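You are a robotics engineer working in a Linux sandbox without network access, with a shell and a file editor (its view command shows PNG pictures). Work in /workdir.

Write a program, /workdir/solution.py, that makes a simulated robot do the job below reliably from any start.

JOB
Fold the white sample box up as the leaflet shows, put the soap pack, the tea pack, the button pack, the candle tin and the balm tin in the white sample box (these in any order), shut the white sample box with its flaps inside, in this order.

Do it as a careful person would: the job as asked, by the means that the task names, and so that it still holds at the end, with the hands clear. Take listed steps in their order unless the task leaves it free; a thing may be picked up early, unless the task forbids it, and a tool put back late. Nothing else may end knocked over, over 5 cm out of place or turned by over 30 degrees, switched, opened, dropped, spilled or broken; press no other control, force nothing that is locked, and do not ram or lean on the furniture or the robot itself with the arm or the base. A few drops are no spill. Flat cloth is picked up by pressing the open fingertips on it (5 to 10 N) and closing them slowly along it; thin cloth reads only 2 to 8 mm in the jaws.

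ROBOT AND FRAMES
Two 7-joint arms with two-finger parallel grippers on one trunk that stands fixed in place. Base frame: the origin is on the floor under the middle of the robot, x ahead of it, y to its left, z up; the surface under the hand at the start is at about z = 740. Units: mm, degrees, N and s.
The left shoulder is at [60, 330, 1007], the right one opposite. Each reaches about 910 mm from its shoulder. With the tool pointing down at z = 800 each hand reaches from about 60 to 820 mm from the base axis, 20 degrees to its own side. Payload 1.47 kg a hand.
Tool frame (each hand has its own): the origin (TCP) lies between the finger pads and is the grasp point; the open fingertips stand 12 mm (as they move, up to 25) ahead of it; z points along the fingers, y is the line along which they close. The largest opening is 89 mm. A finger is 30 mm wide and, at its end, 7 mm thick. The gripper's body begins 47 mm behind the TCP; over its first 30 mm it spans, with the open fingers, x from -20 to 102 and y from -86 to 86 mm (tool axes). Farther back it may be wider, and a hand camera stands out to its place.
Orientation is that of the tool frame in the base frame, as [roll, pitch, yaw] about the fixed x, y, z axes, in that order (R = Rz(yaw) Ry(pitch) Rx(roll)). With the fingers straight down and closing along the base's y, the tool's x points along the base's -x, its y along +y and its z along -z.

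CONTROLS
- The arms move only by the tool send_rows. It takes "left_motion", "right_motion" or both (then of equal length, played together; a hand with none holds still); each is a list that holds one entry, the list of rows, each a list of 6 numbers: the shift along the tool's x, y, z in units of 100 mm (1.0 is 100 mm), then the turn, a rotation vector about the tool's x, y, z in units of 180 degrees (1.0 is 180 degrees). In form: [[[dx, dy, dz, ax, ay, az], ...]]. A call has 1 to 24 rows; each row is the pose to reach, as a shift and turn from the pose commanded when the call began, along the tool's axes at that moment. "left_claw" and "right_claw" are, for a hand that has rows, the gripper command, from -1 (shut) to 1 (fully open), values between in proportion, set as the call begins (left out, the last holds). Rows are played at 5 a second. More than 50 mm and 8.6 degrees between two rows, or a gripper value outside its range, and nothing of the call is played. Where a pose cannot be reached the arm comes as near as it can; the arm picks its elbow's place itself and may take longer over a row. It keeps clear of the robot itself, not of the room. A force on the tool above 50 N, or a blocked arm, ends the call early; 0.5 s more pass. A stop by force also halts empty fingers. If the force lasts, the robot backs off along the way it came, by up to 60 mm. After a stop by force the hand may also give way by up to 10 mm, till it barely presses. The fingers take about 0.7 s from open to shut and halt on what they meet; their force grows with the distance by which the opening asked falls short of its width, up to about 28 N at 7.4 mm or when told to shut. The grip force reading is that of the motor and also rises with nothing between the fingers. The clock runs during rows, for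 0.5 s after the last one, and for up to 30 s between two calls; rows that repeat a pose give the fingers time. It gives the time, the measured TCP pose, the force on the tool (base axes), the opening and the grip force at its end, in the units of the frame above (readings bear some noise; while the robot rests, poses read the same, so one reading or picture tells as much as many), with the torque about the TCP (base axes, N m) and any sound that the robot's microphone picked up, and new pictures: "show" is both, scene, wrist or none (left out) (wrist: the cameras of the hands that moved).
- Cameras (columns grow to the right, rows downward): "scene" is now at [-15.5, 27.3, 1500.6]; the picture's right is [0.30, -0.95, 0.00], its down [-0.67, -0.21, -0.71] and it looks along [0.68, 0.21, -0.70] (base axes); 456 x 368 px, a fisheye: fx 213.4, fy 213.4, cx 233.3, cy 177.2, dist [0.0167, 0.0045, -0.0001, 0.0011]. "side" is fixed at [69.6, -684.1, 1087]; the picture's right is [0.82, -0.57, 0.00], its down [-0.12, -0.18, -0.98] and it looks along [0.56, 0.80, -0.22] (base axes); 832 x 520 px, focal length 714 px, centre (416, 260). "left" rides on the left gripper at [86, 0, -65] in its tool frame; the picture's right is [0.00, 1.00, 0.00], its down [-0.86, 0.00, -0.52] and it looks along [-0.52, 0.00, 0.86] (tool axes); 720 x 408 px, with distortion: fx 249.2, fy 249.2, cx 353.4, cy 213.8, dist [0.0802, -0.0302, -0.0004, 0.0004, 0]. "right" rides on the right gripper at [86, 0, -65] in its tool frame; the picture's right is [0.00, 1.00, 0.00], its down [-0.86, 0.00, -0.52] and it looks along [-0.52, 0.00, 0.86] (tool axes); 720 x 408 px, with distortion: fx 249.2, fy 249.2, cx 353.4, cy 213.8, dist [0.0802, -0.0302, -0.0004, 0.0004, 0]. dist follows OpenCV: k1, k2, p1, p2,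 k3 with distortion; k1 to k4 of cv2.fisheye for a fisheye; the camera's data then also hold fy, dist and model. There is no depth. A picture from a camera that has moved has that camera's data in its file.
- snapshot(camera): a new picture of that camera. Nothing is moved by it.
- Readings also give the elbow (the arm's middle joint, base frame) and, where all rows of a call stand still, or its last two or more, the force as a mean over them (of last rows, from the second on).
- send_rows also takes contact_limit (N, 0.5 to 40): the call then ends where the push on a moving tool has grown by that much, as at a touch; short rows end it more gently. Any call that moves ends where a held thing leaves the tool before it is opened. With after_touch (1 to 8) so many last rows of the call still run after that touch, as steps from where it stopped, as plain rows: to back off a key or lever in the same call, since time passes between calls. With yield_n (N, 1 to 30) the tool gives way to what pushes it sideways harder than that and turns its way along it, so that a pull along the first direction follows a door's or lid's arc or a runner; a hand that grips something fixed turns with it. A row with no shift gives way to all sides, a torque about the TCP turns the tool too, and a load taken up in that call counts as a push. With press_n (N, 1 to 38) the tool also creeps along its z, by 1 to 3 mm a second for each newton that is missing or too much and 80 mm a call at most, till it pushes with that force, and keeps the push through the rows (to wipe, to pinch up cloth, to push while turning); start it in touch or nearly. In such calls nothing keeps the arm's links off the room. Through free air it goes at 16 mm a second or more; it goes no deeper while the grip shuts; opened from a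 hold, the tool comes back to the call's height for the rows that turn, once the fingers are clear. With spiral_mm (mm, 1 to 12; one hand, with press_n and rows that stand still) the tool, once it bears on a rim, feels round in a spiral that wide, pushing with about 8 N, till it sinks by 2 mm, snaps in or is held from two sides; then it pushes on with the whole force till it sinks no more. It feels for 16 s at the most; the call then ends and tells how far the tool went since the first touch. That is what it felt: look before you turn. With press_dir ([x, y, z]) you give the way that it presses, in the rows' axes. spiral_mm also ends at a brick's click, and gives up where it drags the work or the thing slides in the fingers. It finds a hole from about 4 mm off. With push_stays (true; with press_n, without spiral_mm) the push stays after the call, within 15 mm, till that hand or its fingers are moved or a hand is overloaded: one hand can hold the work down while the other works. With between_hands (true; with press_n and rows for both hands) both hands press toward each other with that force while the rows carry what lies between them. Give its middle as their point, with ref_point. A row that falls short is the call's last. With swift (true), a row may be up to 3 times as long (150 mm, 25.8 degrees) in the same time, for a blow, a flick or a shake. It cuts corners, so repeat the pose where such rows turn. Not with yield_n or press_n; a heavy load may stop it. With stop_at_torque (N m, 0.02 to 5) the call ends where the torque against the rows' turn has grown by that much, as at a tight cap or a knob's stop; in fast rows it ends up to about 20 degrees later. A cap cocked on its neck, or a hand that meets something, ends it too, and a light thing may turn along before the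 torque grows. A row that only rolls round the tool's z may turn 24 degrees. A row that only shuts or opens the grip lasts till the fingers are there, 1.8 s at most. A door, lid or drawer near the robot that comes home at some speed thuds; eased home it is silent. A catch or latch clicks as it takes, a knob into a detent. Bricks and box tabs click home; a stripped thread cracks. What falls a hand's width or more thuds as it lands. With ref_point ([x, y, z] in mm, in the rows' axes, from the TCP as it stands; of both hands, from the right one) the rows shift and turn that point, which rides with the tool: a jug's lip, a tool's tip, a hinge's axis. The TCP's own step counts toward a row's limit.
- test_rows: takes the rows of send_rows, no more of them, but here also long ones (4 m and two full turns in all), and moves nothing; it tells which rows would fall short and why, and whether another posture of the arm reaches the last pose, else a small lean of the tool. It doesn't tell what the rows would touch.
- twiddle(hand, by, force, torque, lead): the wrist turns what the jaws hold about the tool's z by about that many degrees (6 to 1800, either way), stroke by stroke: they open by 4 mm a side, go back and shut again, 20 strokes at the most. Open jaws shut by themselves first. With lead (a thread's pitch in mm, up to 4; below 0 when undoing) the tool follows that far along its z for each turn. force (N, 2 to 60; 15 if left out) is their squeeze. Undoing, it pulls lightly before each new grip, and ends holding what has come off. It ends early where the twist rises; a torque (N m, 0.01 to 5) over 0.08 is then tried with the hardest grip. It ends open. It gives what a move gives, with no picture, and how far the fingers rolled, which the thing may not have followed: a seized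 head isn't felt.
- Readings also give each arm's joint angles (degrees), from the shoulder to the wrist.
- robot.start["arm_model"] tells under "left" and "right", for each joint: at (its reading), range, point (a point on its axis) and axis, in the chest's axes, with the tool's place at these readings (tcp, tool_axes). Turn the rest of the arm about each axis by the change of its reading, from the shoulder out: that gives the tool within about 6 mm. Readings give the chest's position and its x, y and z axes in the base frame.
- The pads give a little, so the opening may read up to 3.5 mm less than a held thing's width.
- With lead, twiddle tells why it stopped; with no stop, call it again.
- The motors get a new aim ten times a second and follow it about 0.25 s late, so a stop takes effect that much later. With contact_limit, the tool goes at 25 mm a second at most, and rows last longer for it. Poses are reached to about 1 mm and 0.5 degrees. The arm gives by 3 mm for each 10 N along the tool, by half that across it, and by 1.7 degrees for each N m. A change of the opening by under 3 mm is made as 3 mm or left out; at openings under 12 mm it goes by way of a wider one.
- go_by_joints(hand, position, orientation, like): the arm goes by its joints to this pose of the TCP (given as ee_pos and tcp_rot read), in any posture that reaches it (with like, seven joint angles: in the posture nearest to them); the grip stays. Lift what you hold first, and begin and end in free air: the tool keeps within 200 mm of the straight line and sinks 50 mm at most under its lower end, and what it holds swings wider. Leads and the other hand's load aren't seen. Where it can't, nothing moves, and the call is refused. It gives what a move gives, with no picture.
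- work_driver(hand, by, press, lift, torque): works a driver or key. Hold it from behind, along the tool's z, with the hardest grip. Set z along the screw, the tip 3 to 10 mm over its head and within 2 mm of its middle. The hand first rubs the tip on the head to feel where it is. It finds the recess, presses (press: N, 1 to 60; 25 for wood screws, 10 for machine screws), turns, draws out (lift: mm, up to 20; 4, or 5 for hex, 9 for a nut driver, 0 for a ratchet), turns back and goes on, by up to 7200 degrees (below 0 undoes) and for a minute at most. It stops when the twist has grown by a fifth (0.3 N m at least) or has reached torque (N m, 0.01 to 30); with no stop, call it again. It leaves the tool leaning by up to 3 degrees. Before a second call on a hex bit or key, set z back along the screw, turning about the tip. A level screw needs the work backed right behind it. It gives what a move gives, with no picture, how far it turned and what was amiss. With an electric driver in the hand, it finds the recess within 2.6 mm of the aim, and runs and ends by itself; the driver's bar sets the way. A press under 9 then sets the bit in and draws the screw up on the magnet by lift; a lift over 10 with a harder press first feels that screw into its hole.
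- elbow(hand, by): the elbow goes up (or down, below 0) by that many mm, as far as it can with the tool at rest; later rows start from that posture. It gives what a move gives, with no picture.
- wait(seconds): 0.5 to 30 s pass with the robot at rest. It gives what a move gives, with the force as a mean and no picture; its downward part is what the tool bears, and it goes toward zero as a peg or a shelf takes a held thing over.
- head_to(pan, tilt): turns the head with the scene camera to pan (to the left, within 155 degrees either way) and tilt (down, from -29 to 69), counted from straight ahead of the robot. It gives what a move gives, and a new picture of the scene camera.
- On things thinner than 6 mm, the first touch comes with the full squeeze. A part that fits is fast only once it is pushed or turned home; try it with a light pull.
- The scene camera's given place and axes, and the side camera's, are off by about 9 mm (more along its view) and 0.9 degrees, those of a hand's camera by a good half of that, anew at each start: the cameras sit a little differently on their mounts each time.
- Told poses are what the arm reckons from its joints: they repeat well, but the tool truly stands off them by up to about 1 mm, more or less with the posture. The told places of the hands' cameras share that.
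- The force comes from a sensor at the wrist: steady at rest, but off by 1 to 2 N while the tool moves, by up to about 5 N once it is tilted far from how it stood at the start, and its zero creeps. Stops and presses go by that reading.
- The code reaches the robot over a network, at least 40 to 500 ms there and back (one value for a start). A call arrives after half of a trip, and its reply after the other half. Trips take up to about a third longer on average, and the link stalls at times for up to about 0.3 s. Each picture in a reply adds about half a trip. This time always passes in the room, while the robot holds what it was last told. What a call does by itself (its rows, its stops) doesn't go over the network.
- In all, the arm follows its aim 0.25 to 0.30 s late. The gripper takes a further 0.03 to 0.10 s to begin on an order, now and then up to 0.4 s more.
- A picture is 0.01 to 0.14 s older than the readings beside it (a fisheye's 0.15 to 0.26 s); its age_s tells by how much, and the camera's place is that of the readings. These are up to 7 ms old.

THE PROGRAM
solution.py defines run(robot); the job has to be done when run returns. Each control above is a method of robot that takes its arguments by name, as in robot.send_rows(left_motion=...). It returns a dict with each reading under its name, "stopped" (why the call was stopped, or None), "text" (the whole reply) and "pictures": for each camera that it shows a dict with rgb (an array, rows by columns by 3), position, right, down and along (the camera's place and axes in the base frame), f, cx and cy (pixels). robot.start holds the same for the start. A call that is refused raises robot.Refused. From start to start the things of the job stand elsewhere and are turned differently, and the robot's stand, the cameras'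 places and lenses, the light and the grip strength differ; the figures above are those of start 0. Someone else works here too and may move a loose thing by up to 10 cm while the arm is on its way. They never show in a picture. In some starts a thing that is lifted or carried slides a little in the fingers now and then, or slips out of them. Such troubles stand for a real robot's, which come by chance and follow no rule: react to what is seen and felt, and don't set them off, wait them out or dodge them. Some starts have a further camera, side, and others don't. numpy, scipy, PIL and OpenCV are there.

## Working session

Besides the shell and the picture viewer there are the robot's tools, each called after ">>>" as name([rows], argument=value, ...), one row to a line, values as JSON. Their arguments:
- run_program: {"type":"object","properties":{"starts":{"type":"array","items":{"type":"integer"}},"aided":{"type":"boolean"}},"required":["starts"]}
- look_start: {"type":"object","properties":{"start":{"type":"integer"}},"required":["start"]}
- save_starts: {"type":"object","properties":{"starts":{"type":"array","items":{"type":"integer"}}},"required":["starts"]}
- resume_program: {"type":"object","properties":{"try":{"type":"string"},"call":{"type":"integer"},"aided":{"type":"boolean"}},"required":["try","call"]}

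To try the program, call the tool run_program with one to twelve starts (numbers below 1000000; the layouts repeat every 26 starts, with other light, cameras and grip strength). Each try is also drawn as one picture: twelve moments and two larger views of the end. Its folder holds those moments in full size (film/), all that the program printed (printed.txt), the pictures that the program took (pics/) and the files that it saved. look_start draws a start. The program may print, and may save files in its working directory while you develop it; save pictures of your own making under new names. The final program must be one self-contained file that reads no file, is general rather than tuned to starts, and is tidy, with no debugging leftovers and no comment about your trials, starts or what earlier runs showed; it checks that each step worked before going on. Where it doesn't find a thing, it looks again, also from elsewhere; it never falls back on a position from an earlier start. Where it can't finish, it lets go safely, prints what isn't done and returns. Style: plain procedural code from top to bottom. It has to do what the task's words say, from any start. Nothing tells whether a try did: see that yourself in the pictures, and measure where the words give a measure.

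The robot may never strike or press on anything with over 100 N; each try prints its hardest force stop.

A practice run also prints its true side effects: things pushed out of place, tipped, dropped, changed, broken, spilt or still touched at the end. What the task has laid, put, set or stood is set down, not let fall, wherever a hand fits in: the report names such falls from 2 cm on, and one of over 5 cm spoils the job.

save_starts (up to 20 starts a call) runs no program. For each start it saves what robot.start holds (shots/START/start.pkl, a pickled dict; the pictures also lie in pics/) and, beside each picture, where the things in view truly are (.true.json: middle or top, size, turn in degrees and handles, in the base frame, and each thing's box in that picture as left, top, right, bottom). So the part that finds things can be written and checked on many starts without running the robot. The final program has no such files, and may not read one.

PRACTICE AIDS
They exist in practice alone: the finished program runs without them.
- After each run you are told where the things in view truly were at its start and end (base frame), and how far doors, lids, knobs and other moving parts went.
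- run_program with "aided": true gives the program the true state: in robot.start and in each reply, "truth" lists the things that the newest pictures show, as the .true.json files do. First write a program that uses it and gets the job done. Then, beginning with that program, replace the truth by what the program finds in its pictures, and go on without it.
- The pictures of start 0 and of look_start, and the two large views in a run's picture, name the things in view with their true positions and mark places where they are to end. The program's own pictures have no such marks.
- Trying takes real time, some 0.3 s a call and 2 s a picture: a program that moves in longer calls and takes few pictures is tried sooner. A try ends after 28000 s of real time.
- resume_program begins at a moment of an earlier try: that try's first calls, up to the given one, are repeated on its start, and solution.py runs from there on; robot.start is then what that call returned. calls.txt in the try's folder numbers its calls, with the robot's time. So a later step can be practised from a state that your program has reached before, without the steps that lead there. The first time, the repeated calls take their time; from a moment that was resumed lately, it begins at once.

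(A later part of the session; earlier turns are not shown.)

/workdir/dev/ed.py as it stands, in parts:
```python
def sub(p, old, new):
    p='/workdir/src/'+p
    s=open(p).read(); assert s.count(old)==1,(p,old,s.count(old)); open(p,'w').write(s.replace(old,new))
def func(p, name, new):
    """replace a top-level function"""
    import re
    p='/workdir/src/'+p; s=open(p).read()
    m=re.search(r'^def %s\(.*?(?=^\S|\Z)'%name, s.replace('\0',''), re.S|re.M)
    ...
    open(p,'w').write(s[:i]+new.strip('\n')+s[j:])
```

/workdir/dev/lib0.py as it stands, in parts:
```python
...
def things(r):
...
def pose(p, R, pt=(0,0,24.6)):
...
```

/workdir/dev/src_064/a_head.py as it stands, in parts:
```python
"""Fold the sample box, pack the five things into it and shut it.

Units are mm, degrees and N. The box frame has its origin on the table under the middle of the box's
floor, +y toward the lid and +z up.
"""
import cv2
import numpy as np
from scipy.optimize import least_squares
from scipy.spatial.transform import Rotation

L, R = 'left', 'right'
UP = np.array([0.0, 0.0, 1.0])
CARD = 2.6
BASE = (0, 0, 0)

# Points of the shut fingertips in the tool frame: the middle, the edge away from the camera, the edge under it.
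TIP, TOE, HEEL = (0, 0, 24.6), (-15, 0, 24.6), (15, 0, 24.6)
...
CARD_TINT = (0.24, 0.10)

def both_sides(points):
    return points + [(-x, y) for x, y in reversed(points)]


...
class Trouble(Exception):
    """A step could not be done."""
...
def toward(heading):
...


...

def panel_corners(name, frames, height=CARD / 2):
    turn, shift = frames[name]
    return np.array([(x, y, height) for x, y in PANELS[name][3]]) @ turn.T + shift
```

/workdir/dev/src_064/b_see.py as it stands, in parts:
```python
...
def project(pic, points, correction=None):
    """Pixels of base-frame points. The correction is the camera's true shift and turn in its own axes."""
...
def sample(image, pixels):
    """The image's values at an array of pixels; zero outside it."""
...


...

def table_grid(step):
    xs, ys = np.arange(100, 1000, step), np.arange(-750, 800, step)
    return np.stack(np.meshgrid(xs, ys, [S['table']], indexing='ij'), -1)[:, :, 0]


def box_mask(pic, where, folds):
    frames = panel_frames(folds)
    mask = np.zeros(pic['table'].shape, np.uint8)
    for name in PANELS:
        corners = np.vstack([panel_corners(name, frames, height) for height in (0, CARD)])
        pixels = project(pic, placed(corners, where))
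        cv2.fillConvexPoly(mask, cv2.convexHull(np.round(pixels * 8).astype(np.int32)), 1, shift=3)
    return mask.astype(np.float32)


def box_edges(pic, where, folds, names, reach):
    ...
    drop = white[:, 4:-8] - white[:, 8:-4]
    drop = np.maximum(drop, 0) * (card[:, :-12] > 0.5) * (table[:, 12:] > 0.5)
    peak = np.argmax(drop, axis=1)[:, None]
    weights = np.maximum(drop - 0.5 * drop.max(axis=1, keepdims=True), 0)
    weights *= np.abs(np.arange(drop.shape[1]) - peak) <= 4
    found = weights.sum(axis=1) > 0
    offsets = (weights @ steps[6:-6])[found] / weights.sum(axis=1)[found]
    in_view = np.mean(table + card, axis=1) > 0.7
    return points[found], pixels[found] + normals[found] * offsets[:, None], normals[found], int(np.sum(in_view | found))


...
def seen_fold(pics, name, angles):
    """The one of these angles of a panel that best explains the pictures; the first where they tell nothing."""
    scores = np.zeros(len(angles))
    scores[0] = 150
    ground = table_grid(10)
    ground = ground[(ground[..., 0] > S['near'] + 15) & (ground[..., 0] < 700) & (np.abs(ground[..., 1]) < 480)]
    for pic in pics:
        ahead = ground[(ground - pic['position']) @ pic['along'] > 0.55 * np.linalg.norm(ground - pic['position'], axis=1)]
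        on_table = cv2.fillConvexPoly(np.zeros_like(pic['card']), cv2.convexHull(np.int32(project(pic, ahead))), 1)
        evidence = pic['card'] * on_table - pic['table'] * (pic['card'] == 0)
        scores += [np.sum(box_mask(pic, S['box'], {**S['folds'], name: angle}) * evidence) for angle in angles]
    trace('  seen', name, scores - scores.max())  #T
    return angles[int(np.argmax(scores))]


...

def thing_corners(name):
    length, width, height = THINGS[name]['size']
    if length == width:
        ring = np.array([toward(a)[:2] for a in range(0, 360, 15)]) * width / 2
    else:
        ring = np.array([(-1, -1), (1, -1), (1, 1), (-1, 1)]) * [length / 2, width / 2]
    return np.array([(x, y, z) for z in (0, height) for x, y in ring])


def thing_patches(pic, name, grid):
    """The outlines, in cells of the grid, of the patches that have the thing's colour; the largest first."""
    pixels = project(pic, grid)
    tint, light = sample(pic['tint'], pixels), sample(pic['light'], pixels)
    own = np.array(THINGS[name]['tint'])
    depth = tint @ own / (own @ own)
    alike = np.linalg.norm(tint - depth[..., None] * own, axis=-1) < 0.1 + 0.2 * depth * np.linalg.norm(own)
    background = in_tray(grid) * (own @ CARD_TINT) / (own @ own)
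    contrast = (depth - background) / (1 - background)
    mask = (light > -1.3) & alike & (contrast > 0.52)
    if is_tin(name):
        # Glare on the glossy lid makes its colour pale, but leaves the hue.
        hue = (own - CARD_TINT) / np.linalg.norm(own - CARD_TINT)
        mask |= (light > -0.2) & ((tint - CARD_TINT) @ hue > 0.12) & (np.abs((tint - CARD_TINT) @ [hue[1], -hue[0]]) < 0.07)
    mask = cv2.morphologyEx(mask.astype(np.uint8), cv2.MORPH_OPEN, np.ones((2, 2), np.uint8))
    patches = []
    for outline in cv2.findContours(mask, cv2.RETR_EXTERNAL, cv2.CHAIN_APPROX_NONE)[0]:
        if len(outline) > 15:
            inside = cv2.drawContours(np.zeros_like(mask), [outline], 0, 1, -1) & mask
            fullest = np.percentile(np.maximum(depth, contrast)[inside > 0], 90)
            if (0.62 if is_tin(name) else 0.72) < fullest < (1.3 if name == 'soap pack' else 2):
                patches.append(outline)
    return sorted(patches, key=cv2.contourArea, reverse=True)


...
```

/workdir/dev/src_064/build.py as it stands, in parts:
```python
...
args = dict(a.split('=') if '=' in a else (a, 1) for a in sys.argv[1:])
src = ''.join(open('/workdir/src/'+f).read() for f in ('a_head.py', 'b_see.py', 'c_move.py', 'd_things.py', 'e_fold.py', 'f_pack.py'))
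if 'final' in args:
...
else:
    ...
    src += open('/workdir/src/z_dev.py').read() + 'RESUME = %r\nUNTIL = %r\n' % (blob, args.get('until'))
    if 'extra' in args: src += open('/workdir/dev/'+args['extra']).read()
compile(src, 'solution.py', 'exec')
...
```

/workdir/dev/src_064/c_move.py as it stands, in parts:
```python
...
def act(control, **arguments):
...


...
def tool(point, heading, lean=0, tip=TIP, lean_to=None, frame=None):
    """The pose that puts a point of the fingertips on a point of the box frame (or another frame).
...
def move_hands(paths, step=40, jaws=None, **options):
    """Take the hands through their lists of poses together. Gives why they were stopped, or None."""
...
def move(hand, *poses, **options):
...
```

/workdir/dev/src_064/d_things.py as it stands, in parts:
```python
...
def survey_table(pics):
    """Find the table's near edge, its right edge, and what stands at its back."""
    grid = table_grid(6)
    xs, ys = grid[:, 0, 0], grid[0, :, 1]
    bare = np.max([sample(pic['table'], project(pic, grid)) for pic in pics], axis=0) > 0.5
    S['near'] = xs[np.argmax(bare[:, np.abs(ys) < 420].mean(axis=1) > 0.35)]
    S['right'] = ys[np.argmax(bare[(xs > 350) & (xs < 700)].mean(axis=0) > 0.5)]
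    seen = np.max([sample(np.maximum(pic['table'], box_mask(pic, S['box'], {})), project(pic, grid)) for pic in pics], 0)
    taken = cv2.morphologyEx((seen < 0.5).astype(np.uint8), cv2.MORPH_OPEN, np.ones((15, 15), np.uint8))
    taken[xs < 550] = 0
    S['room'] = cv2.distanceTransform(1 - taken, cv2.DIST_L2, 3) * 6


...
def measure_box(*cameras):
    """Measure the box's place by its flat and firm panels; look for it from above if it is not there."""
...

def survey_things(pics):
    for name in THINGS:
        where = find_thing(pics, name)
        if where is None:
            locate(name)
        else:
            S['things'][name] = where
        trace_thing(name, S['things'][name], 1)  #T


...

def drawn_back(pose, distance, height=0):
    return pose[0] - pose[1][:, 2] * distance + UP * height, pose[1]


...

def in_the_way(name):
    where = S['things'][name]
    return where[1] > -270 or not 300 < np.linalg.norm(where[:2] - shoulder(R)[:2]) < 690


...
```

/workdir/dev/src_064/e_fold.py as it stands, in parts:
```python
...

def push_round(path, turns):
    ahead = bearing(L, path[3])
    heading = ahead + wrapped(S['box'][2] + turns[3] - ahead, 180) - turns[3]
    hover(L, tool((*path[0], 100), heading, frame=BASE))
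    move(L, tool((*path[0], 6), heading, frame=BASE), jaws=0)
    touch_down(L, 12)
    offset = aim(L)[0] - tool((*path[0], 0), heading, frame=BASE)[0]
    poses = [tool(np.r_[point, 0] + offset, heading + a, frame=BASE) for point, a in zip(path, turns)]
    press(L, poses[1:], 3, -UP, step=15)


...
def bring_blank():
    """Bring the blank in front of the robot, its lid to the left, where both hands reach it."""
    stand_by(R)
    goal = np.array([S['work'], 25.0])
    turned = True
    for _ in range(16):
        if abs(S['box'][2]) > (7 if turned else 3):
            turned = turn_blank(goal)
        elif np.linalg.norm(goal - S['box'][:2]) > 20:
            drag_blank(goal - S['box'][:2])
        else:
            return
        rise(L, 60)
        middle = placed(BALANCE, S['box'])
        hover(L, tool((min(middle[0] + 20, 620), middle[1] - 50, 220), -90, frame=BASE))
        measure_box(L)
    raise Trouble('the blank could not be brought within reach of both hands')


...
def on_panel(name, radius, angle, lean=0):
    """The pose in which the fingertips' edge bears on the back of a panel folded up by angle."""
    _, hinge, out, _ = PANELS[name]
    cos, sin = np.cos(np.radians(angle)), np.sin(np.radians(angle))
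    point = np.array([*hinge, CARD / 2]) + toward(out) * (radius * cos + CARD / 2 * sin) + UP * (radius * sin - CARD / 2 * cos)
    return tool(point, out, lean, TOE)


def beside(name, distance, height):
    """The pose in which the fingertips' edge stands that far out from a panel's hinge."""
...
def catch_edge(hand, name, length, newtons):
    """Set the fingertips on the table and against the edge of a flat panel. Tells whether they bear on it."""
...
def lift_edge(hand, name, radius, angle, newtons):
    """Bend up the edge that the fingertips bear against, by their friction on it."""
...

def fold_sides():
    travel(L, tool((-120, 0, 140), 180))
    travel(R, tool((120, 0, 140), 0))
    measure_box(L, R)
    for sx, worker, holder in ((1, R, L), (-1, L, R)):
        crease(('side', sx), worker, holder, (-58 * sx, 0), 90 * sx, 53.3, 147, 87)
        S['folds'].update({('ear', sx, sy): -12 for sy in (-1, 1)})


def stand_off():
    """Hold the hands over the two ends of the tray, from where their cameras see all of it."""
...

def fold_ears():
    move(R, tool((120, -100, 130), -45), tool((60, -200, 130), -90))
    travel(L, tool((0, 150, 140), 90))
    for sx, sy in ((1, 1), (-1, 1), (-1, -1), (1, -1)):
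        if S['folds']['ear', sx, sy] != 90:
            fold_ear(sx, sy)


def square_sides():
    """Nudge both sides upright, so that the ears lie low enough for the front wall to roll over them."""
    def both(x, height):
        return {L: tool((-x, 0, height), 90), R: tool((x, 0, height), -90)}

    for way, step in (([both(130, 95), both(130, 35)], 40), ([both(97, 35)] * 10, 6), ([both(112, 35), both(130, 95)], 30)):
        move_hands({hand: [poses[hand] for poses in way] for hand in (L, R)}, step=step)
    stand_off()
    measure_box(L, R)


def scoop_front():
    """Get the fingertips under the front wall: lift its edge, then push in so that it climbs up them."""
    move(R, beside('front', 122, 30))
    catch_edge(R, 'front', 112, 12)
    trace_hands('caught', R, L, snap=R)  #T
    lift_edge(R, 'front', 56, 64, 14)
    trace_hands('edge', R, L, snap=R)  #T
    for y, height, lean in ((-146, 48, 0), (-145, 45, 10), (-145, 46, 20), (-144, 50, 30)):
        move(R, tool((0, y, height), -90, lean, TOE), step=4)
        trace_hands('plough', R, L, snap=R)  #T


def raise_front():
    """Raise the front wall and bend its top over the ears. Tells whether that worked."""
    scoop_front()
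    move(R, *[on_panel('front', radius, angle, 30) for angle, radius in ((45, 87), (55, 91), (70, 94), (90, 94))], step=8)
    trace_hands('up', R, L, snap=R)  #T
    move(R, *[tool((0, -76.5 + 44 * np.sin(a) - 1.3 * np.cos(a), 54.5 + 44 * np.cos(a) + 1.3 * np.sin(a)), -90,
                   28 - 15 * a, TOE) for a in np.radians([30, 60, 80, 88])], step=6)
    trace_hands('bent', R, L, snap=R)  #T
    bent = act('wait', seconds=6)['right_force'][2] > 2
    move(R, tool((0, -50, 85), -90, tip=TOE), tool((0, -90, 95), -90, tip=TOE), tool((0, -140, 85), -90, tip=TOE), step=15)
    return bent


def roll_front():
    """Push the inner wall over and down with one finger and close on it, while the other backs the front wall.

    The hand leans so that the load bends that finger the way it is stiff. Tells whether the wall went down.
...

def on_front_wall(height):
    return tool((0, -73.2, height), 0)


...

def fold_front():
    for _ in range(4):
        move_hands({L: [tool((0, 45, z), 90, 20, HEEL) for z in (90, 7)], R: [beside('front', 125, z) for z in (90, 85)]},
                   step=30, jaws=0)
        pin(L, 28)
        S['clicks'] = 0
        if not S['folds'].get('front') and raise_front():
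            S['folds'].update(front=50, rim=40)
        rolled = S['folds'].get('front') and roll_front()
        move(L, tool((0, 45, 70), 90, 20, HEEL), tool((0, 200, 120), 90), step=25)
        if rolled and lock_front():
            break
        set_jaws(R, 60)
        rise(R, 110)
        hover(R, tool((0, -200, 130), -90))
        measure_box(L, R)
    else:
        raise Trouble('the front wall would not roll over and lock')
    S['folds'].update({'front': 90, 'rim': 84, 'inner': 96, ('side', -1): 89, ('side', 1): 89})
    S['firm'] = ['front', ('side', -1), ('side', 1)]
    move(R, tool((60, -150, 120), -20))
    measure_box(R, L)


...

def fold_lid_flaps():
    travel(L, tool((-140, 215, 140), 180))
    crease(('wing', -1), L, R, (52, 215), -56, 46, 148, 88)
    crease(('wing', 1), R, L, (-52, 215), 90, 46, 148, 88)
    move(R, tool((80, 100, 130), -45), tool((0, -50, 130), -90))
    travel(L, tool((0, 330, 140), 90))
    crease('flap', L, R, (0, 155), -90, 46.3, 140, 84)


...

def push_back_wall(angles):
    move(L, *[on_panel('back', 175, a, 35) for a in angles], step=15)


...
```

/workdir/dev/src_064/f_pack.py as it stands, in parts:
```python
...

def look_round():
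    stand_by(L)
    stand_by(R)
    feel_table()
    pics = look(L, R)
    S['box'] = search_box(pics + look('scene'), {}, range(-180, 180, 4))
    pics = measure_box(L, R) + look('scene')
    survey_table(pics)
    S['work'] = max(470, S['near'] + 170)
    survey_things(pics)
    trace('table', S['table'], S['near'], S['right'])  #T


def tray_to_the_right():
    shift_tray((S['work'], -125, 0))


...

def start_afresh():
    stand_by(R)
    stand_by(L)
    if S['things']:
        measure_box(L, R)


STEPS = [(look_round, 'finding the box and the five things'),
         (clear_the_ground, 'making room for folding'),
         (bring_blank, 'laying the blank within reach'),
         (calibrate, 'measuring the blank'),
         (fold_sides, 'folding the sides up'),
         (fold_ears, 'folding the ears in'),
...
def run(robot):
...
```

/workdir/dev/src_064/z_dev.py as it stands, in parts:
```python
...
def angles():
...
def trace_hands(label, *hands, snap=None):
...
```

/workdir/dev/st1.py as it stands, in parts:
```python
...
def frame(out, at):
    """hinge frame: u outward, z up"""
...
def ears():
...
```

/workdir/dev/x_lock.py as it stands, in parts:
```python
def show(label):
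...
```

```bash
cd /workdir/src; cat > /tmp/e.py <<'EOF'
import sys, re; sys.path.insert(0,'/workdir/dev')
from ed import *
def doc(p, name, text):
    s = open('/workdir/src/'+p).read()
    m = re.search(r'^def %s\(.*\):\n' % name, s, re.M)
    open('/workdir/src/'+p, 'w').write(s[:m.end()] + '    """%s"""\n' % text + s[m.end():])

A,B,C,D,E,F = 'a_head.py','b_see.py','c_move.py','d_things.py','e_fold.py','f_pack.py'
sub(A, '''"""Fold the sample box, pack the five things into it and shut it.

Units are mm, degrees and N. The box frame has its origin on the table under the middle of the box's
floor, +y toward the lid and +z up.
"""''', '''"""Fold the sample box, pack the five things into it and shut it.

The things are set aside, and the blank is slid and turned to where both hands reach it. One hand then pins
the card while the other folds a panel, far enough past its final angle for it to stay as it springs back.
The hands' cameras measure the box anew after each fold. STEPS, at the end, lists the steps in their order.

Units are mm, degrees and N. The box frame has its origin on the table under the middle of the box's
floor, +y toward the lid and +z up. A place is (x, y, yaw) on the table, a pose is (position, rotation).
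The tray is the box once its front wall is locked.
"""''')
sub(A, '''CARD = 2.6
BASE = (0, 0, 0)
''', '''CARD = 2.6  # thickness
BASE = (0, 0, 0)  # the place of the base frame
''')
sub(A, '''S = {}
''', '''# What is known so far; run() sets it up.
#   robot, last   the robot and its latest reply         aim     each hand's commanded pose
#   table         the table's height                     mount   each camera's true shift and turn
#   near, right   the table's edges                      room    a map of the room at the table's back
#   work          how far ahead the box is folded        things  each thing's place
#   box, folds    the box's place, its panels' angles    firm    the walls that are locked upright
#   clicks        how many clicks have been heard
S = {}
''')
doc(A, 'both_sides', 'An outline that is its own mirror image, from its right half.')
doc(A, 'about', 'The matrix of a turn about an axis.')
doc(A, 'toward', 'The level unit vector of a heading.')
doc(A, 'in_tray', 'Whether base-frame points lie within the walls of the tray.')
doc(A, 'panel_corners', "A panel's corners in the box frame, at a height within the card.")
doc(B, 'table_grid', 'A grid of base-frame points on the table, in front of the robot.')
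doc(B, 'box_mask', 'The part of the picture that the box would cover.')
doc(B, 'thing_corners', "A thing's corners in its own frame.")
doc(C, 'act', 'Call a control of the robot, keep its reply and count the clicks heard.')
doc(C, 'shifted', 'A pose shifted along the axes of the box frame.')
doc(C, 'reading', "The hand's measured pose.")
doc(C, 'force', 'The force on the hand, in the axes of the box frame.')
doc(C, 'apart', 'The distance and the angle between two poses.')
doc(C, 'rise', 'Lift the fingertips straight up to a height over the table, unless they are higher.')
doc(C, 'lean_on', 'Press along a direction of the box frame, for the time of so many rows.')
doc(D, 'survey_things', 'Find all five things, and look again for those that the pictures do not show.')
doc(D, 'drawn_back', 'A pose drawn back along the fingers, and raised.')
doc(D, 'in_the_way', 'Whether a thing lies on the ground that folding needs, or where the right hand cannot take it from above.')
doc(E, 'push_round', "Set the left fingertips on the table and push the blank's edge along a path.")
doc(E, 'fold_sides', 'Fold both side walls up.')
doc(E, 'fold_ears', 'Fold the four ears of the side walls in.')
doc(E, 'on_front_wall', 'The pose in which the jaws straddle the upright front wall.')
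doc(E, 'fold_front', 'Raise the front wall, roll it over the ears and lock it, while the left hand pins the floor.')
doc(E, 'fold_lid_flaps', "Crease the lid's two wings and its flap while the lid still lies flat.")
doc(E, 'push_back_wall', 'Push the lid from behind, so that the back wall goes through these angles.')
doc(F, 'put_in', 'Carry a thing low over the table and the front wall, set it down in the tray and see that it lies there.')
doc(F, 'pack', 'Put the five things in, and at the end look at each once more.')
doc(F, 'look_round', 'Find the table, the blank and the five things.')
doc(F, 'tray_to_the_right', 'Slide the tray to the right, so that both hands reach its lid.')
doc(F, 'start_afresh', 'Bring both arms back to an easy posture, and see where the box is now.')
doc(F, 'run', 'Do the steps in their order. Each checks its own work, and is tried three times at most.')

sub(B, '''    return points[found], pixels[found] + normals[found] * offsets[:, None], normals[found], int(np.sum(in_view | found))
''', '''    pixels = pixels[found] + normals[found] * offsets[:, None]
    return points[found], pixels, normals[found], int(np.sum(in_view | found))
''')
sub(B, '''        ahead = ground[(ground - pic['position']) @ pic['along'] > 0.55 * np.linalg.norm(ground - pic['position'], axis=1)]
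''', '''        rays = ground - pic['position']
        ahead = ground[rays @ pic['along'] > 0.55 * np.linalg.norm(rays, axis=1)]
''')
sub(B, '''        mask |= (light > -0.2) & ((tint - CARD_TINT) @ hue > 0.12) & (np.abs((tint - CARD_TINT) @ [hue[1], -hue[0]]) < 0.07)
''', '''        colour = tint - CARD_TINT
        mask |= (light > -0.2) & (colour @ hue > 0.12) & (np.abs(colour @ [hue[1], -hue[0]]) < 0.07)
''')
sub(D, '''    seen = np.max([sample(np.maximum(pic['table'], box_mask(pic, S['box'], {})), project(pic, grid)) for pic in pics], 0)
''', '''    seen = np.max([sample(np.maximum(pic['table'], box_mask(pic, S['box'], {})), project(pic, grid))
                   for pic in pics], axis=0)
''')
sub(E, '''    point = np.array([*hinge, CARD / 2]) + toward(out) * (radius * cos + CARD / 2 * sin) + UP * (radius * sin - CARD / 2 * cos)
    return tool(point, out, lean, TOE)
''', '''    outward, upward = radius * cos + CARD / 2 * sin, radius * sin - CARD / 2 * cos
    return tool(np.array([*hinge, CARD / 2]) + toward(out) * outward + UP * upward, out, lean, TOE)
''')
func(E, 'square_sides', '''def square_sides():
    """Nudge both sides upright, so that the ears lie low enough for the front wall to roll over them."""
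    for way, step in (([(130, 95), (130, 35)], 40), ([(97, 35)] * 10, 6), ([(112, 35), (130, 95)], 30)):
        move_hands({L: [tool((-x, 0, z), 90) for x, z in way], R: [tool((x, 0, z), -90) for x, z in way]}, step=step)
    stand_off()
    pics = measure_box(L, R)
    if any(seen_fold(pics, ('side', sx), [87, 30, 0]) < 87 for sx in (-1, 1)):
        raise Trouble('a side does not stand upright')
''')
func(E, 'scoop_front', '''def scoop_front():
    """Get the fingertips under the front wall: lift its edge, then push in so that it climbs up them."""
    move(R, beside('front', 122, 30))
    catch_edge(R, 'front', 112, 12)
    trace_hands('caught', R, L, snap=R)  #T
    lift_edge(R, 'front', 56, 64, 14)
    trace_hands('edge', R, L, snap=R)  #T
    move(R, *[tool((0, y, height), -90, lean, TOE)
              for y, height, lean in ((-146, 48, 0), (-145, 45, 10), (-145, 46, 20), (-144, 50, 30))], step=3)
    trace_hands('plough', R, L, snap=R)  #T
''')
func(E, 'raise_front', '''def raise_front():
    """Raise the front wall and bend its top over the ears. Tells whether the hand then felt it spring back."""
    def bending(angle):
        cos, sin = np.cos(np.radians(angle)), np.sin(np.radians(angle))
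        point = 0, -76.5 + 44 * sin - CARD / 2 * cos, 54.5 + 44 * cos + CARD / 2 * sin
        return tool(point, -90, 28 - 0.26 * angle, TOE)

    scoop_front()
    move(R, *[on_panel('front', radius, a, 30) for a, radius in ((45, 87), (55, 91), (70, 94), (90, 94))], step=8)
    trace_hands('up', R, L, snap=R)  #T
    move(R, *[bending(a) for a in (30, 60, 80, 88)], step=6)
    trace_hands('bent', R, L, snap=R)  #T
    bent = act('wait', seconds=6)['right_force'][2] > 2
    move(R, *[tool((0, y, z), -90, tip=TOE) for y, z in ((-50, 85), (-90, 95), (-140, 85))], step=15)
    return bent
''')
sub(E, '''        move_hands({L: [tool((0, 45, z), 90, 20, HEEL) for z in (90, 7)], R: [beside('front', 125, z) for z in (90, 85)]},
                   step=30, jaws=0)
''', '''        move_hands({L: [tool((0, 45, z), 90, 20, HEEL) for z in (90, 7)],
                    R: [beside('front', 125, z) for z in (90, 85)]}, step=30, jaws=0)
''')
sub(E, '''    goal = np.array([S['work'], 25.0])
''', '''    goal = np.array([S['work'] + 10, 23.0])
''')
sub(E, "np.linalg.norm(goal - S['box'][:2]) > 20", "np.linalg.norm(goal - S['box'][:2]) > 17")
EOF
python3 /tmp/e.py; python3 build.py final; awk 'length>120{print FILENAME":"FNR": "length}' ../solution.py; grep -n -i -E "trace|#T|dev_|trial|start [0-9]" ../solution.py; wc -l ../solution.py
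```

```text
1524 ../solution.py
```

```bash
cd /workdir/src; python3 build.py
```

```text
(no output)
```

>>> run_program(starts=[26,27,28,29,30,31,32,33,34,35], aided=true)

```text
start 26: the program ran to its end; ended at 933 s after 512 calls; force stops 0; side effects: none; picture: runs/068_start26/film.png
truly, at the start (base frame, mm): white sample box middle [523.0, 194.0, 741.0], turned 32.0 degrees; soap pack middle [717.0, -232.0, 749.0], turned 29.0 degrees; white sample box inside top [522.0, 196.0, 743.0], turned 32.0 degrees; tea pack middle [599.0, -151.0, 749.0], turned 70.0 degrees; button pack middle [734.0, -95.0, 748.0], turned -170.0 degrees; candle tin middle [638.0, -11.0, 749.0], turned -125.0 degrees; balm tin middle [478.0, -43.0, 749.0], turned -56.0 degrees; white sample box left back ear middle [373.0, 222.0, 741.0], turned to 0.0 degrees (shut 90.0, open 0.0); white sample box left side middle [427.0, 134.0, 741.0], turned to -0.0 degrees (shut 90.0, open 0.0); white sample box back wall middle [468.0, 282.0, 741.0], turned to -0.0 degrees (shut 90.0, open 0.0); white sample box left front ear middle [481.0, 47.0, 741.0], turned to -0.0 degrees (shut 90.0, open 0.0); white sample box left lid wing middle [328.0, 314.0, 741.0], turned to 0.0 degrees (shut 90.0, open 0.0); white sample box lid middle [416.0, 365.0, 741.0], turned to 0.0 degrees (shut 90.0, open 0.0); white sample box front wall middle [577.0, 107.0, 741.0], turned to -0.0 degrees (shut 90.0, open 0.0); white sample box right back ear middle [564.0, 341.0, 741.0], turned to 0.0 degrees (shut 90.0, open 0.0); white sample box right side middle [619.0, 254.0, 741.0], turned to -0.0 degrees (shut 90.0, open 0.0)
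truly, at the end (base frame, mm): white sample box middle [470.0, -135.0, 741.0], turned 1.0 degrees; soap pack middle [413.0, -160.0, 752.0], turned -89.0 degrees; white sample box inside top [470.0, -134.0, 743.0], turned 1.0 degrees; tea pack middle [522.0, -156.0, 752.0], turned -89.0 degrees; button pack middle [466.0, -158.0, 751.0], turned -178.0 degrees; candle tin middle [436.0, -100.0, 752.0], turned -167.0 degrees; balm tin middle [502.0, -98.0, 752.0], turned -87.0 degrees; white sample box wall top middle [472.0, -209.0, 795.0], turned to 89.6 degrees (shut 90.0, open 0.0); white sample box right front ear middle [529.0, -207.0, 768.0], turned to 89.6 degrees (shut 90.0, open 0.0); white sample box lid flap middle [472.0, -201.0, 775.0], turned to 88.2 degrees (shut 90.0, open 0.0); white sample box front wall middle [472.0, -212.0, 768.0], turned to 89.5 degrees (shut 90.0, open 0.0); white sample box inner wall middle [472.0, -205.0, 768.0], turned to 89.6 degrees (shut 90.0, open 0.0); white sample box lid middle [470.0, -128.0, 796.0], turned to 91.4 degrees (shut 90.0, open 0.0); white sample box left front ear middle [414.0, -210.0, 768.0], turned to 89.6 degrees (shut 90.0, open 0.0); white sample box right lid wing middle [552.0, -130.0, 776.0], turned to 88.5 degrees (shut 90.0, open 0.0); white sample box right side middle [557.0, -133.0, 768.0], turned to 89.5 degrees (shut 90.0, open 0.0)
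truly, parts that move: white sample box left back ear turns from 90 (shut) to 0 (open) degrees: 0 at the start, -27.9 to 152.4 on the way, 89.6 at the end; white sample box left side turns from 90 (shut) to 0 (open) degrees: -0 at the start, -0 to 146.7 on the way, 89.4 at the end; white sample box back wall turns from 90 (shut) to 0 (open) degrees: -0 at the start, -0.2 to 90.5 on the way, 87.5 at the end; white sample box left front ear turns from 90 (shut) to 0 (open) degrees: -0 at the start, -27.9 to 151 on the way, 89.6 at the end; white sample box left lid wing turns from 90 (shut) to 0 (open) degrees: 0 at the start, 0 to 149.1 on the way, 88.6 at the end; white sample box lid turns from 90 (shut) to 0 (open) degrees: 0 at the start, -0.4 to 92.3 on the way, 91.4 at the end; white sample box front wall turns from 90 (shut) to 0 (open) degrees: -0 at the start, -0.1 to 90 on the way, 89.5 at the end; white sample box right back ear turns from 90 (shut) to 0 (open) degrees: 0 at the start, -27.3 to 152 on the way, 89.6 at the end
The box is folded, packed and shut. @512

start 27: the program ran to its end; ended at 982 s after 512 calls; force stops 0; side effects: none; picture: runs/068_start27/film.png
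truly, at the start (base frame, mm): white sample box middle [481.0, 86.0, 741.0], turned 37.0 degrees; soap pack middle [500.0, -311.0, 749.0], turned 89.0 degrees; white sample box inside top [480.0, 87.0, 743.0], turned 37.0 degrees; tea pack middle [569.0, -201.0, 749.0], turned 1.0 degrees; button pack middle [488.0, -161.0, 748.0], turned 42.0 degrees; candle tin middle [693.0, -176.0, 749.0], turned -100.0 degrees; balm tin middle [339.0, -158.0, 749.0], turned -31.0 degrees; white sample box left back ear middle [329.0, 99.0, 741.0], turned to 0.0 degrees (shut 90.0, open 0.0); white sample box left side middle [391.0, 18.0, 741.0], turned to -0.0 degrees (shut 90.0, open 0.0); white sample box back wall middle [418.0, 168.0, 741.0], turned to -0.0 degrees (shut 90.0, open 0.0); white sample box left lid wing middle [276.0, 187.0, 741.0], turned to 0.0 degrees (shut 90.0, open 0.0); white sample box lid middle [359.0, 246.0, 741.0], turned to 0.0 degrees (shut 90.0, open 0.0); white sample box left front ear middle [453.0, -64.0, 741.0], turned to -0.0 degrees (shut 90.0, open 0.0); white sample box front wall middle [544.0, 4.0, 741.0], turned to -0.0 degrees (shut 90.0, open 0.0); white sample box right back ear middle [509.0, 236.0, 741.0], turned to 0.0 degrees (shut 90.0, open 0.0); white sample box right side middle [571.0, 155.0, 741.0], turned to -0.0 degrees (shut 90.0, open 0.0)
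truly, at the end (base frame, mm): white sample box middle [468.0, -136.0, 741.0], turned 0.0 degrees; soap pack middle [412.0, -160.0, 752.0], turned 90.0 degrees; white sample box inside top [468.0, -135.0, 743.0], turned 0.0 degrees; tea pack middle [521.0, -158.0, 752.0], turned -90.0 degrees; button pack middle [465.0, -159.0, 751.0], turned 0.0 degrees; candle tin middle [434.0, -101.0, 752.0], turned -121.0 degrees; balm tin middle [500.0, -99.0, 752.0], turned -63.0 degrees; white sample box wall top middle [468.0, -210.0, 795.0], turned to 88.9 degrees (shut 90.0, open 0.0); white sample box lid flap middle [468.0, -201.0, 782.0], turned to 90.1 degrees (shut 90.0, open 0.0); white sample box right front ear middle [525.0, -209.0, 768.0], turned to 89.6 degrees (shut 90.0, open 0.0); white sample box front wall middle [468.0, -213.0, 768.0], turned to 89.5 degrees (shut 90.0, open 0.0); white sample box inner wall middle [468.0, -206.0, 768.0], turned to 90.3 degrees (shut 90.0, open 0.0); white sample box lid middle [467.0, -129.0, 799.0], turned to 89.0 degrees (shut 90.0, open 0.0); white sample box left front ear middle [411.0, -210.0, 768.0], turned to 89.6 degrees (shut 90.0, open 0.0); white sample box right lid wing middle [550.0, -133.0, 779.0], turned to 88.1 degrees (shut 90.0, open 0.0); white sample box right side middle [554.0, -136.0, 768.0], turned to 89.5 degrees (shut 90.0, open 0.0)
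truly, parts that move: white sample box left back ear turns from 90 (shut) to 0 (open) degrees: 0 at the start, -33 to 152.8 on the way, 90 at the end; white sample box left side turns from 90 (shut) to 0 (open) degrees: -0 at the start, -0 to 148 on the way, 89.5 at the end; white sample box back wall turns from 90 (shut) to 0 (open) degrees: -0 at the start, -0.2 to 90.5 on the way, 87.3 at the end; white sample box left lid wing turns from 90 (shut) to 0 (open) degrees: 0 at the start, 0 to 149.1 on the way, 88.6 at the end; white sample box lid turns from 90 (shut) to 0 (open) degrees: 0 at the start, -0.4 to 92.2 on the way, 89 at the end; white sample box left front ear turns from 90 (shut) to 0 (open) degrees: -0 at the start, -33 to 151.5 on the way, 89.6 at the end; white sample box front wall turns from 90 (shut) to 0 (open) degrees: -0 at the start, -0 to 89.9 on the way, 89.5 at the end; white sample box right back ear turns from 90 (shut) to 0 (open) degrees: 0 at the start, -22.3 to 151.3 on the way, 90 at the end
The box is folded, packed and shut. @512

start 28: the program ran to its end; ended at 983 s after 552 calls; force stops 0; side effects: none; picture: runs/068_start28/film.png
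truly, at the start (base frame, mm): white sample box middle [526.0, 308.0, 741.0], turned 76.0 degrees; soap pack middle [533.0, 99.0, 749.0], turned 114.0 degrees; white sample box inside top [524.0, 308.0, 743.0], turned 76.0 degrees; tea pack middle [625.0, -1.0, 749.0], turned -108.0 degrees; button pack middle [730.0, 57.0, 748.0], turned 46.0 degrees; candle tin middle [731.0, -41.0, 749.0], turned 116.0 degrees; balm tin middle [840.0, -19.0, 749.0], turned 24.0 degrees; white sample box left back ear middle [400.0, 222.0, 741.0], turned to 0.0 degrees (shut 90.0, open 0.0); white sample box left lid wing middle [303.0, 257.0, 741.0], turned to 0.0 degrees (shut 90.0, open 0.0); white sample box back wall middle [425.0, 332.0, 741.0], turned to -0.0 degrees (shut 90.0, open 0.0); white sample box left side middle [499.0, 198.0, 741.0], turned to -0.0 degrees (shut 90.0, open 0.0); white sample box lid middle [330.0, 355.0, 741.0], turned to -0.0 degrees (shut 90.0, open 0.0); white sample box lid flap middle [239.0, 377.0, 741.0], turned to -0.0 degrees (shut 90.0, open 0.0); white sample box right back ear middle [453.0, 442.0, 741.0], turned to 0.0 degrees (shut 90.0, open 0.0); white sample box right lid wing middle [351.0, 455.0, 741.0], turned to 0.0 degrees (shut 90.0, open 0.0); white sample box left front ear middle [599.0, 174.0, 741.0], turned to -0.0 degrees (shut 90.0, open 0.0)
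truly, at the end (base frame, mm): white sample box middle [471.0, -139.0, 741.0], turned 1.0 degrees; soap pack middle [414.0, -164.0, 752.0], turned 90.0 degrees; white sample box inside top [471.0, -137.0, 743.0], turned 1.0 degrees; tea pack middle [522.0, -162.0, 752.0], turned 90.0 degrees; button pack middle [468.0, -162.0, 751.0], turned 0.0 degrees; candle tin middle [436.0, -103.0, 752.0], turned 90.0 degrees; balm tin middle [501.0, -102.0, 752.0], turned 9.0 degrees; white sample box wall top middle [471.0, -213.0, 795.0], turned to 88.9 degrees (shut 90.0, open 0.0); white sample box lid flap middle [471.0, -204.0, 779.0], turned to 89.4 degrees (shut 90.0, open 0.0); white sample box right front ear middle [529.0, -212.0, 768.0], turned to 89.6 degrees (shut 90.0, open 0.0); white sample box front wall middle [471.0, -216.0, 768.0], turned to 89.5 degrees (shut 90.0, open 0.0); white sample box inner wall middle [471.0, -209.0, 769.0], turned to 90.3 degrees (shut 90.0, open 0.0); white sample box lid middle [471.0, -132.0, 798.0], turned to 89.9 degrees (shut 90.0, open 0.0); white sample box left front ear middle [414.0, -213.0, 768.0], turned to 89.6 degrees (shut 90.0, open 0.0); white sample box right lid wing middle [553.0, -135.0, 778.0], turned to 88.7 degrees (shut 90.0, open 0.0); white sample box right side middle [557.0, -138.0, 768.0], turned to 89.5 degrees (shut 90.0, open 0.0)
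truly, parts that move: white sample box left back ear turns from 90 (shut) to 0 (open) degrees: 0 at the start, -35.7 to 154.2 on the way, 90 at the end; white sample box left lid wing turns from 90 (shut) to 0 (open) degrees: 0 at the start, 0 to 148 on the way, 88 at the end; white sample box back wall turns from 90 (shut) to 0 (open) degrees: -0 at the start, -0.2 to 90.5 on the way, 87.4 at the end; white sample box left side turns from 90 (shut) to 0 (open) degrees: -0 at the start, -0 to 148.6 on the way, 89.5 at the end; white sample box lid turns from 90 (shut) to 0 (open) degrees: -0 at the start, -0.4 to 91.9 on the way, 89.9 at the end; white sample box lid flap turns from 90 (shut) to 0 (open) degrees: -0 at the start, -0 to 143.6 on the way, 89.4 at the end; white sample box right back ear turns from 90 (shut) to 0 (open) degrees: 0 at the start, -26.9 to 152.2 on the way, 90 at the end; white sample box right lid wing turns from 90 (shut) to 0 (open) degrees: 0 at the start, 0 to 149.2 on the way, 88.7 at the end
The box is folded, packed and shut. @552

start 29: the program ran to its end; ended at 946 s after 521 calls; force stops 0; side effects: none; picture: runs/068_start29/film.png
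truly, at the start (base frame, mm): white sample box middle [539.0, 283.0, 741.0], turned 17.0 degrees; soap pack middle [488.0, -35.0, 749.0], turned 130.0 degrees; white sample box inside top [539.0, 285.0, 743.0], turned 17.0 degrees; tea pack middle [567.0, 32.0, 749.0], turned 94.0 degrees; button pack middle [523.0, -159.0, 748.0], turned -22.0 degrees; candle tin middle [724.0, 69.0, 749.0], turned 140.0 degrees; balm tin middle [640.0, -55.0, 749.0], turned -164.0 degrees; white sample box left side middle [431.0, 251.0, 741.0], turned to -0.0 degrees (shut 90.0, open 0.0); white sample box left back ear middle [402.0, 349.0, 741.0], turned to 0.0 degrees (shut 90.0, open 0.0); white sample box left front ear middle [460.0, 153.0, 741.0], turned to -0.0 degrees (shut 90.0, open 0.0); white sample box back wall middle [510.0, 382.0, 741.0], turned to -0.0 degrees (shut 90.0, open 0.0); white sample box left lid wing middle [383.0, 450.0, 741.0], turned to 0.0 degrees (shut 90.0, open 0.0); white sample box front wall middle [569.0, 184.0, 741.0], turned to -0.0 degrees (shut 90.0, open 0.0); white sample box wall top middle [577.0, 155.0, 741.0], turned to -0.0 degrees (shut 90.0, open 0.0); white sample box lid middle [482.0, 476.0, 741.0], turned to 0.0 degrees (shut 90.0, open 0.0); white sample box inner wall middle [586.0, 127.0, 741.0], turned to -0.0 degrees (shut 90.0, open 0.0)
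truly, at the end (base frame, mm): white sample box middle [468.0, -138.0, 741.0], turned 0.0 degrees; soap pack middle [413.0, -162.0, 752.0], turned 89.0 degrees; white sample box inside top [468.0, -136.0, 743.0], turned 0.0 degrees; tea pack middle [520.0, -162.0, 752.0], turned 90.0 degrees; button pack middle [464.0, -160.0, 751.0], turned 0.0 degrees; candle tin middle [433.0, -103.0, 752.0], turned 107.0 degrees; balm tin middle [499.0, -102.0, 752.0], turned 170.0 degrees; white sample box wall top middle [469.0, -212.0, 795.0], turned to 88.8 degrees (shut 90.0, open 0.0); white sample box right front ear middle [526.0, -211.0, 768.0], turned to 89.6 degrees (shut 90.0, open 0.0); white sample box lid flap middle [468.0, -203.0, 776.0], turned to 88.4 degrees (shut 90.0, open 0.0); white sample box front wall middle [469.0, -215.0, 768.0], turned to 89.5 degrees (shut 90.0, open 0.0); white sample box inner wall middle [468.0, -208.0, 769.0], turned to 90.4 degrees (shut 90.0, open 0.0); white sample box lid middle [468.0, -131.0, 796.0], turned to 91.1 degrees (shut 90.0, open 0.0); white sample box left front ear middle [411.0, -212.0, 768.0], turned to 89.6 degrees (shut 90.0, open 0.0); white sample box right lid wing middle [550.0, -134.0, 776.0], turned to 91.0 degrees (shut 90.0, open 0.0); white sample box right side middle [555.0, -138.0, 768.0], turned to 89.5 degrees (shut 90.0, open 0.0)
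truly, parts that move: white sample box left side turns from 90 (shut) to 0 (open) degrees: -0 at the start, -0 to 147.4 on the way, 89.5 at the end; white sample box left back ear turns from 90 (shut) to 0 (open) degrees: 0 at the start, -30.2 to 154 on the way, 89.8 at the end; white sample box left front ear turns from 90 (shut) to 0 (open) degrees: -0 at the start, -30.3 to 152.8 on the way, 89.6 at the end; white sample box back wall turns from 90 (shut) to 0 (open) degrees: -0 at the start, -0.2 to 90.5 on the way, 87.5 at the end; white sample box left lid wing turns from 90 (shut) to 0 (open) degrees: 0 at the start, 0 to 150 on the way, 89.2 at the end; white sample box front wall turns from 90 (shut) to 0 (open) degrees: -0 at the start, -0 to 90 on the way, 89.5 at the end; white sample box wall top turns from 90 (shut) to 0 (open) degrees: -0 at the start, -0 to 96.9 on the way, 88.8 at the end; white sample box lid turns from 90 (shut) to 0 (open) degrees: 0 at the start, -0.2 to 92 on the way, 91.1 at the end
The box is folded, packed and shut. @521

start 30: the program ran to its end; ended at 935 s after 512 calls; force stops 0; side effects: none; picture: runs/068_start30/film.png
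truly, at the start (base frame, mm): white sample box middle [613.0, 259.0, 741.0], turned -2.0 degrees; soap pack middle [567.0, -116.0, 749.0], turned -28.0 degrees; white sample box inside top [613.0, 260.0, 743.0], turned -2.0 degrees; tea pack middle [455.0, -172.0, 749.0], turned 81.0 degrees; button pack middle [583.0, -210.0, 748.0], turned -110.0 degrees; candle tin middle [657.0, -116.0, 749.0], turned 23.0 degrees; balm tin middle [656.0, -7.0, 749.0], turned 13.0 degrees; white sample box left front ear middle [497.0, 159.0, 741.0], turned to -0.0 degrees (shut 90.0, open 0.0); white sample box left side middle [500.0, 262.0, 741.0], turned to -0.0 degrees (shut 90.0, open 0.0); white sample box front wall middle [610.0, 156.0, 741.0], turned to -0.0 degrees (shut 90.0, open 0.0); white sample box wall top middle [609.0, 126.0, 741.0], turned to -0.0 degrees (shut 90.0, open 0.0); white sample box inner wall middle [608.0, 96.0, 741.0], turned to -0.0 degrees (shut 90.0, open 0.0); white sample box left back ear middle [503.0, 364.0, 741.0], turned to 0.0 degrees (shut 90.0, open 0.0); white sample box back wall middle [616.0, 362.0, 741.0], turned to -0.0 degrees (shut 90.0, open 0.0); white sample box right front ear middle [723.0, 153.0, 741.0], turned to -0.0 degrees (shut 90.0, open 0.0); white sample box right side middle [726.0, 256.0, 741.0], turned to -0.0 degrees (shut 90.0, open 0.0)
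truly, at the end (base frame, mm): white sample box middle [471.0, -136.0, 741.0], turned 1.0 degrees; soap pack middle [417.0, -162.0, 752.0], turned -89.0 degrees; white sample box inside top [471.0, -135.0, 743.0], turned 1.0 degrees; tea pack middle [524.0, -159.0, 752.0], turned 91.0 degrees; button pack middle [468.0, -159.0, 751.0], turned -180.0 degrees; candle tin middle [436.0, -101.0, 752.0], turned 4.0 degrees; balm tin middle [502.0, -99.0, 752.0], turned -22.0 degrees; white sample box wall top middle [472.0, -210.0, 795.0], turned to 88.4 degrees (shut 90.0, open 0.0); white sample box lid flap middle [471.0, -202.0, 776.0], turned to 88.4 degrees (shut 90.0, open 0.0); white sample box right front ear middle [529.0, -209.0, 768.0], turned to 89.6 degrees (shut 90.0, open 0.0); white sample box front wall middle [472.0, -213.0, 768.0], turned to 89.5 degrees (shut 90.0, open 0.0); white sample box inner wall middle [471.0, -206.0, 769.0], turned to 90.9 degrees (shut 90.0, open 0.0); white sample box lid middle [470.0, -129.0, 796.0], turned to 91.2 degrees (shut 90.0, open 0.0); white sample box left front ear middle [414.0, -211.0, 768.0], turned to 89.6 degrees (shut 90.0, open 0.0); white sample box right lid wing middle [553.0, -132.0, 776.0], turned to 89.8 degrees (shut 90.0, open 0.0); white sample box right side middle [557.0, -135.0, 768.0], turned to 89.6 degrees (shut 90.0, open 0.0)
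truly, parts that move: white sample box left front ear turns from 90 (shut) to 0 (open) degrees: -0 at the start, -27.9 to 152.5 on the way, 89.6 at the end; white sample box left side turns from 90 (shut) to 0 (open) degrees: -0 at the start, -0 to 146.6 on the way, 89.1 at the end; white sample box front wall turns from 90 (shut) to 0 (open) degrees: -0 at the start, -0.1 to 89.9 on the way, 89.5 at the end; white sample box wall top turns from 90 (shut) to 0 (open) degrees: -0 at the start, -0 to 97.2 on the way, 88.4 at the end; white sample box inner wall turns from 90 (shut) to 0 (open) degrees: -0 at the start, -0 to 109.2 on the way, 90.9 at the end; white sample box left back ear turns from 90 (shut) to 0 (open) degrees: 0 at the start, -27.9 to 152.5 on the way, 90.5 at the end; white sample box back wall turns from 90 (shut) to 0 (open) degrees: -0 at the start, -0.2 to 90.5 on the way, 87.5 at the end; white sample box right front ear turns from 90 (shut) to 0 (open) degrees: -0 at the start, -25.5 to 150.2 on the way, 89.6 at the end
STOP @265 stopped in row 2 (right hand): the held thing left the tool; the commanded pose is now the measured one @265
The box is folded, packed and shut. @512

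start 31: the program ran to its end; ended at 989 s after 550 calls; force stops 0; side effects: none; picture: runs/068_start31/film.png
truly, at the start (base frame, mm): white sample box middle [531.0, 154.0, 741.0], turned 108.0 degrees; soap pack middle [646.0, -57.0, 749.0], turned -172.0 degrees; white sample box inside top [530.0, 153.0, 743.0], turned 108.0 degrees; tea pack middle [596.0, -143.0, 749.0], turned 158.0 degrees; button pack middle [511.0, -82.0, 748.0], turned -158.0 degrees; candle tin middle [501.0, -165.0, 749.0], turned -128.0 degrees; balm tin middle [681.0, -164.0, 749.0], turned 131.0 degrees; white sample box back wall middle [433.0, 121.0, 741.0], turned to -0.0 degrees (shut 90.0, open 0.0); white sample box right back ear middle [398.0, 229.0, 741.0], turned to 0.0 degrees (shut 90.0, open 0.0); white sample box lid middle [340.0, 91.0, 741.0], turned to 0.0 degrees (shut 90.0, open 0.0); white sample box right side middle [496.0, 261.0, 741.0], turned to -0.0 degrees (shut 90.0, open 0.0); white sample box right lid wing middle [305.0, 187.0, 741.0], turned to 0.0 degrees (shut 90.0, open 0.0); white sample box left back ear middle [470.0, 14.0, 741.0], turned to 0.0 degrees (shut 90.0, open 0.0); white sample box left side middle [567.0, 46.0, 741.0], turned to -0.0 degrees (shut 90.0, open 0.0); white sample box left lid wing middle [369.0, -7.0, 741.0], turned to 0.0 degrees (shut 90.0, open 0.0); white sample box front wall middle [629.0, 186.0, 741.0], turned to -0.0 degrees (shut 90.0, open 0.0)
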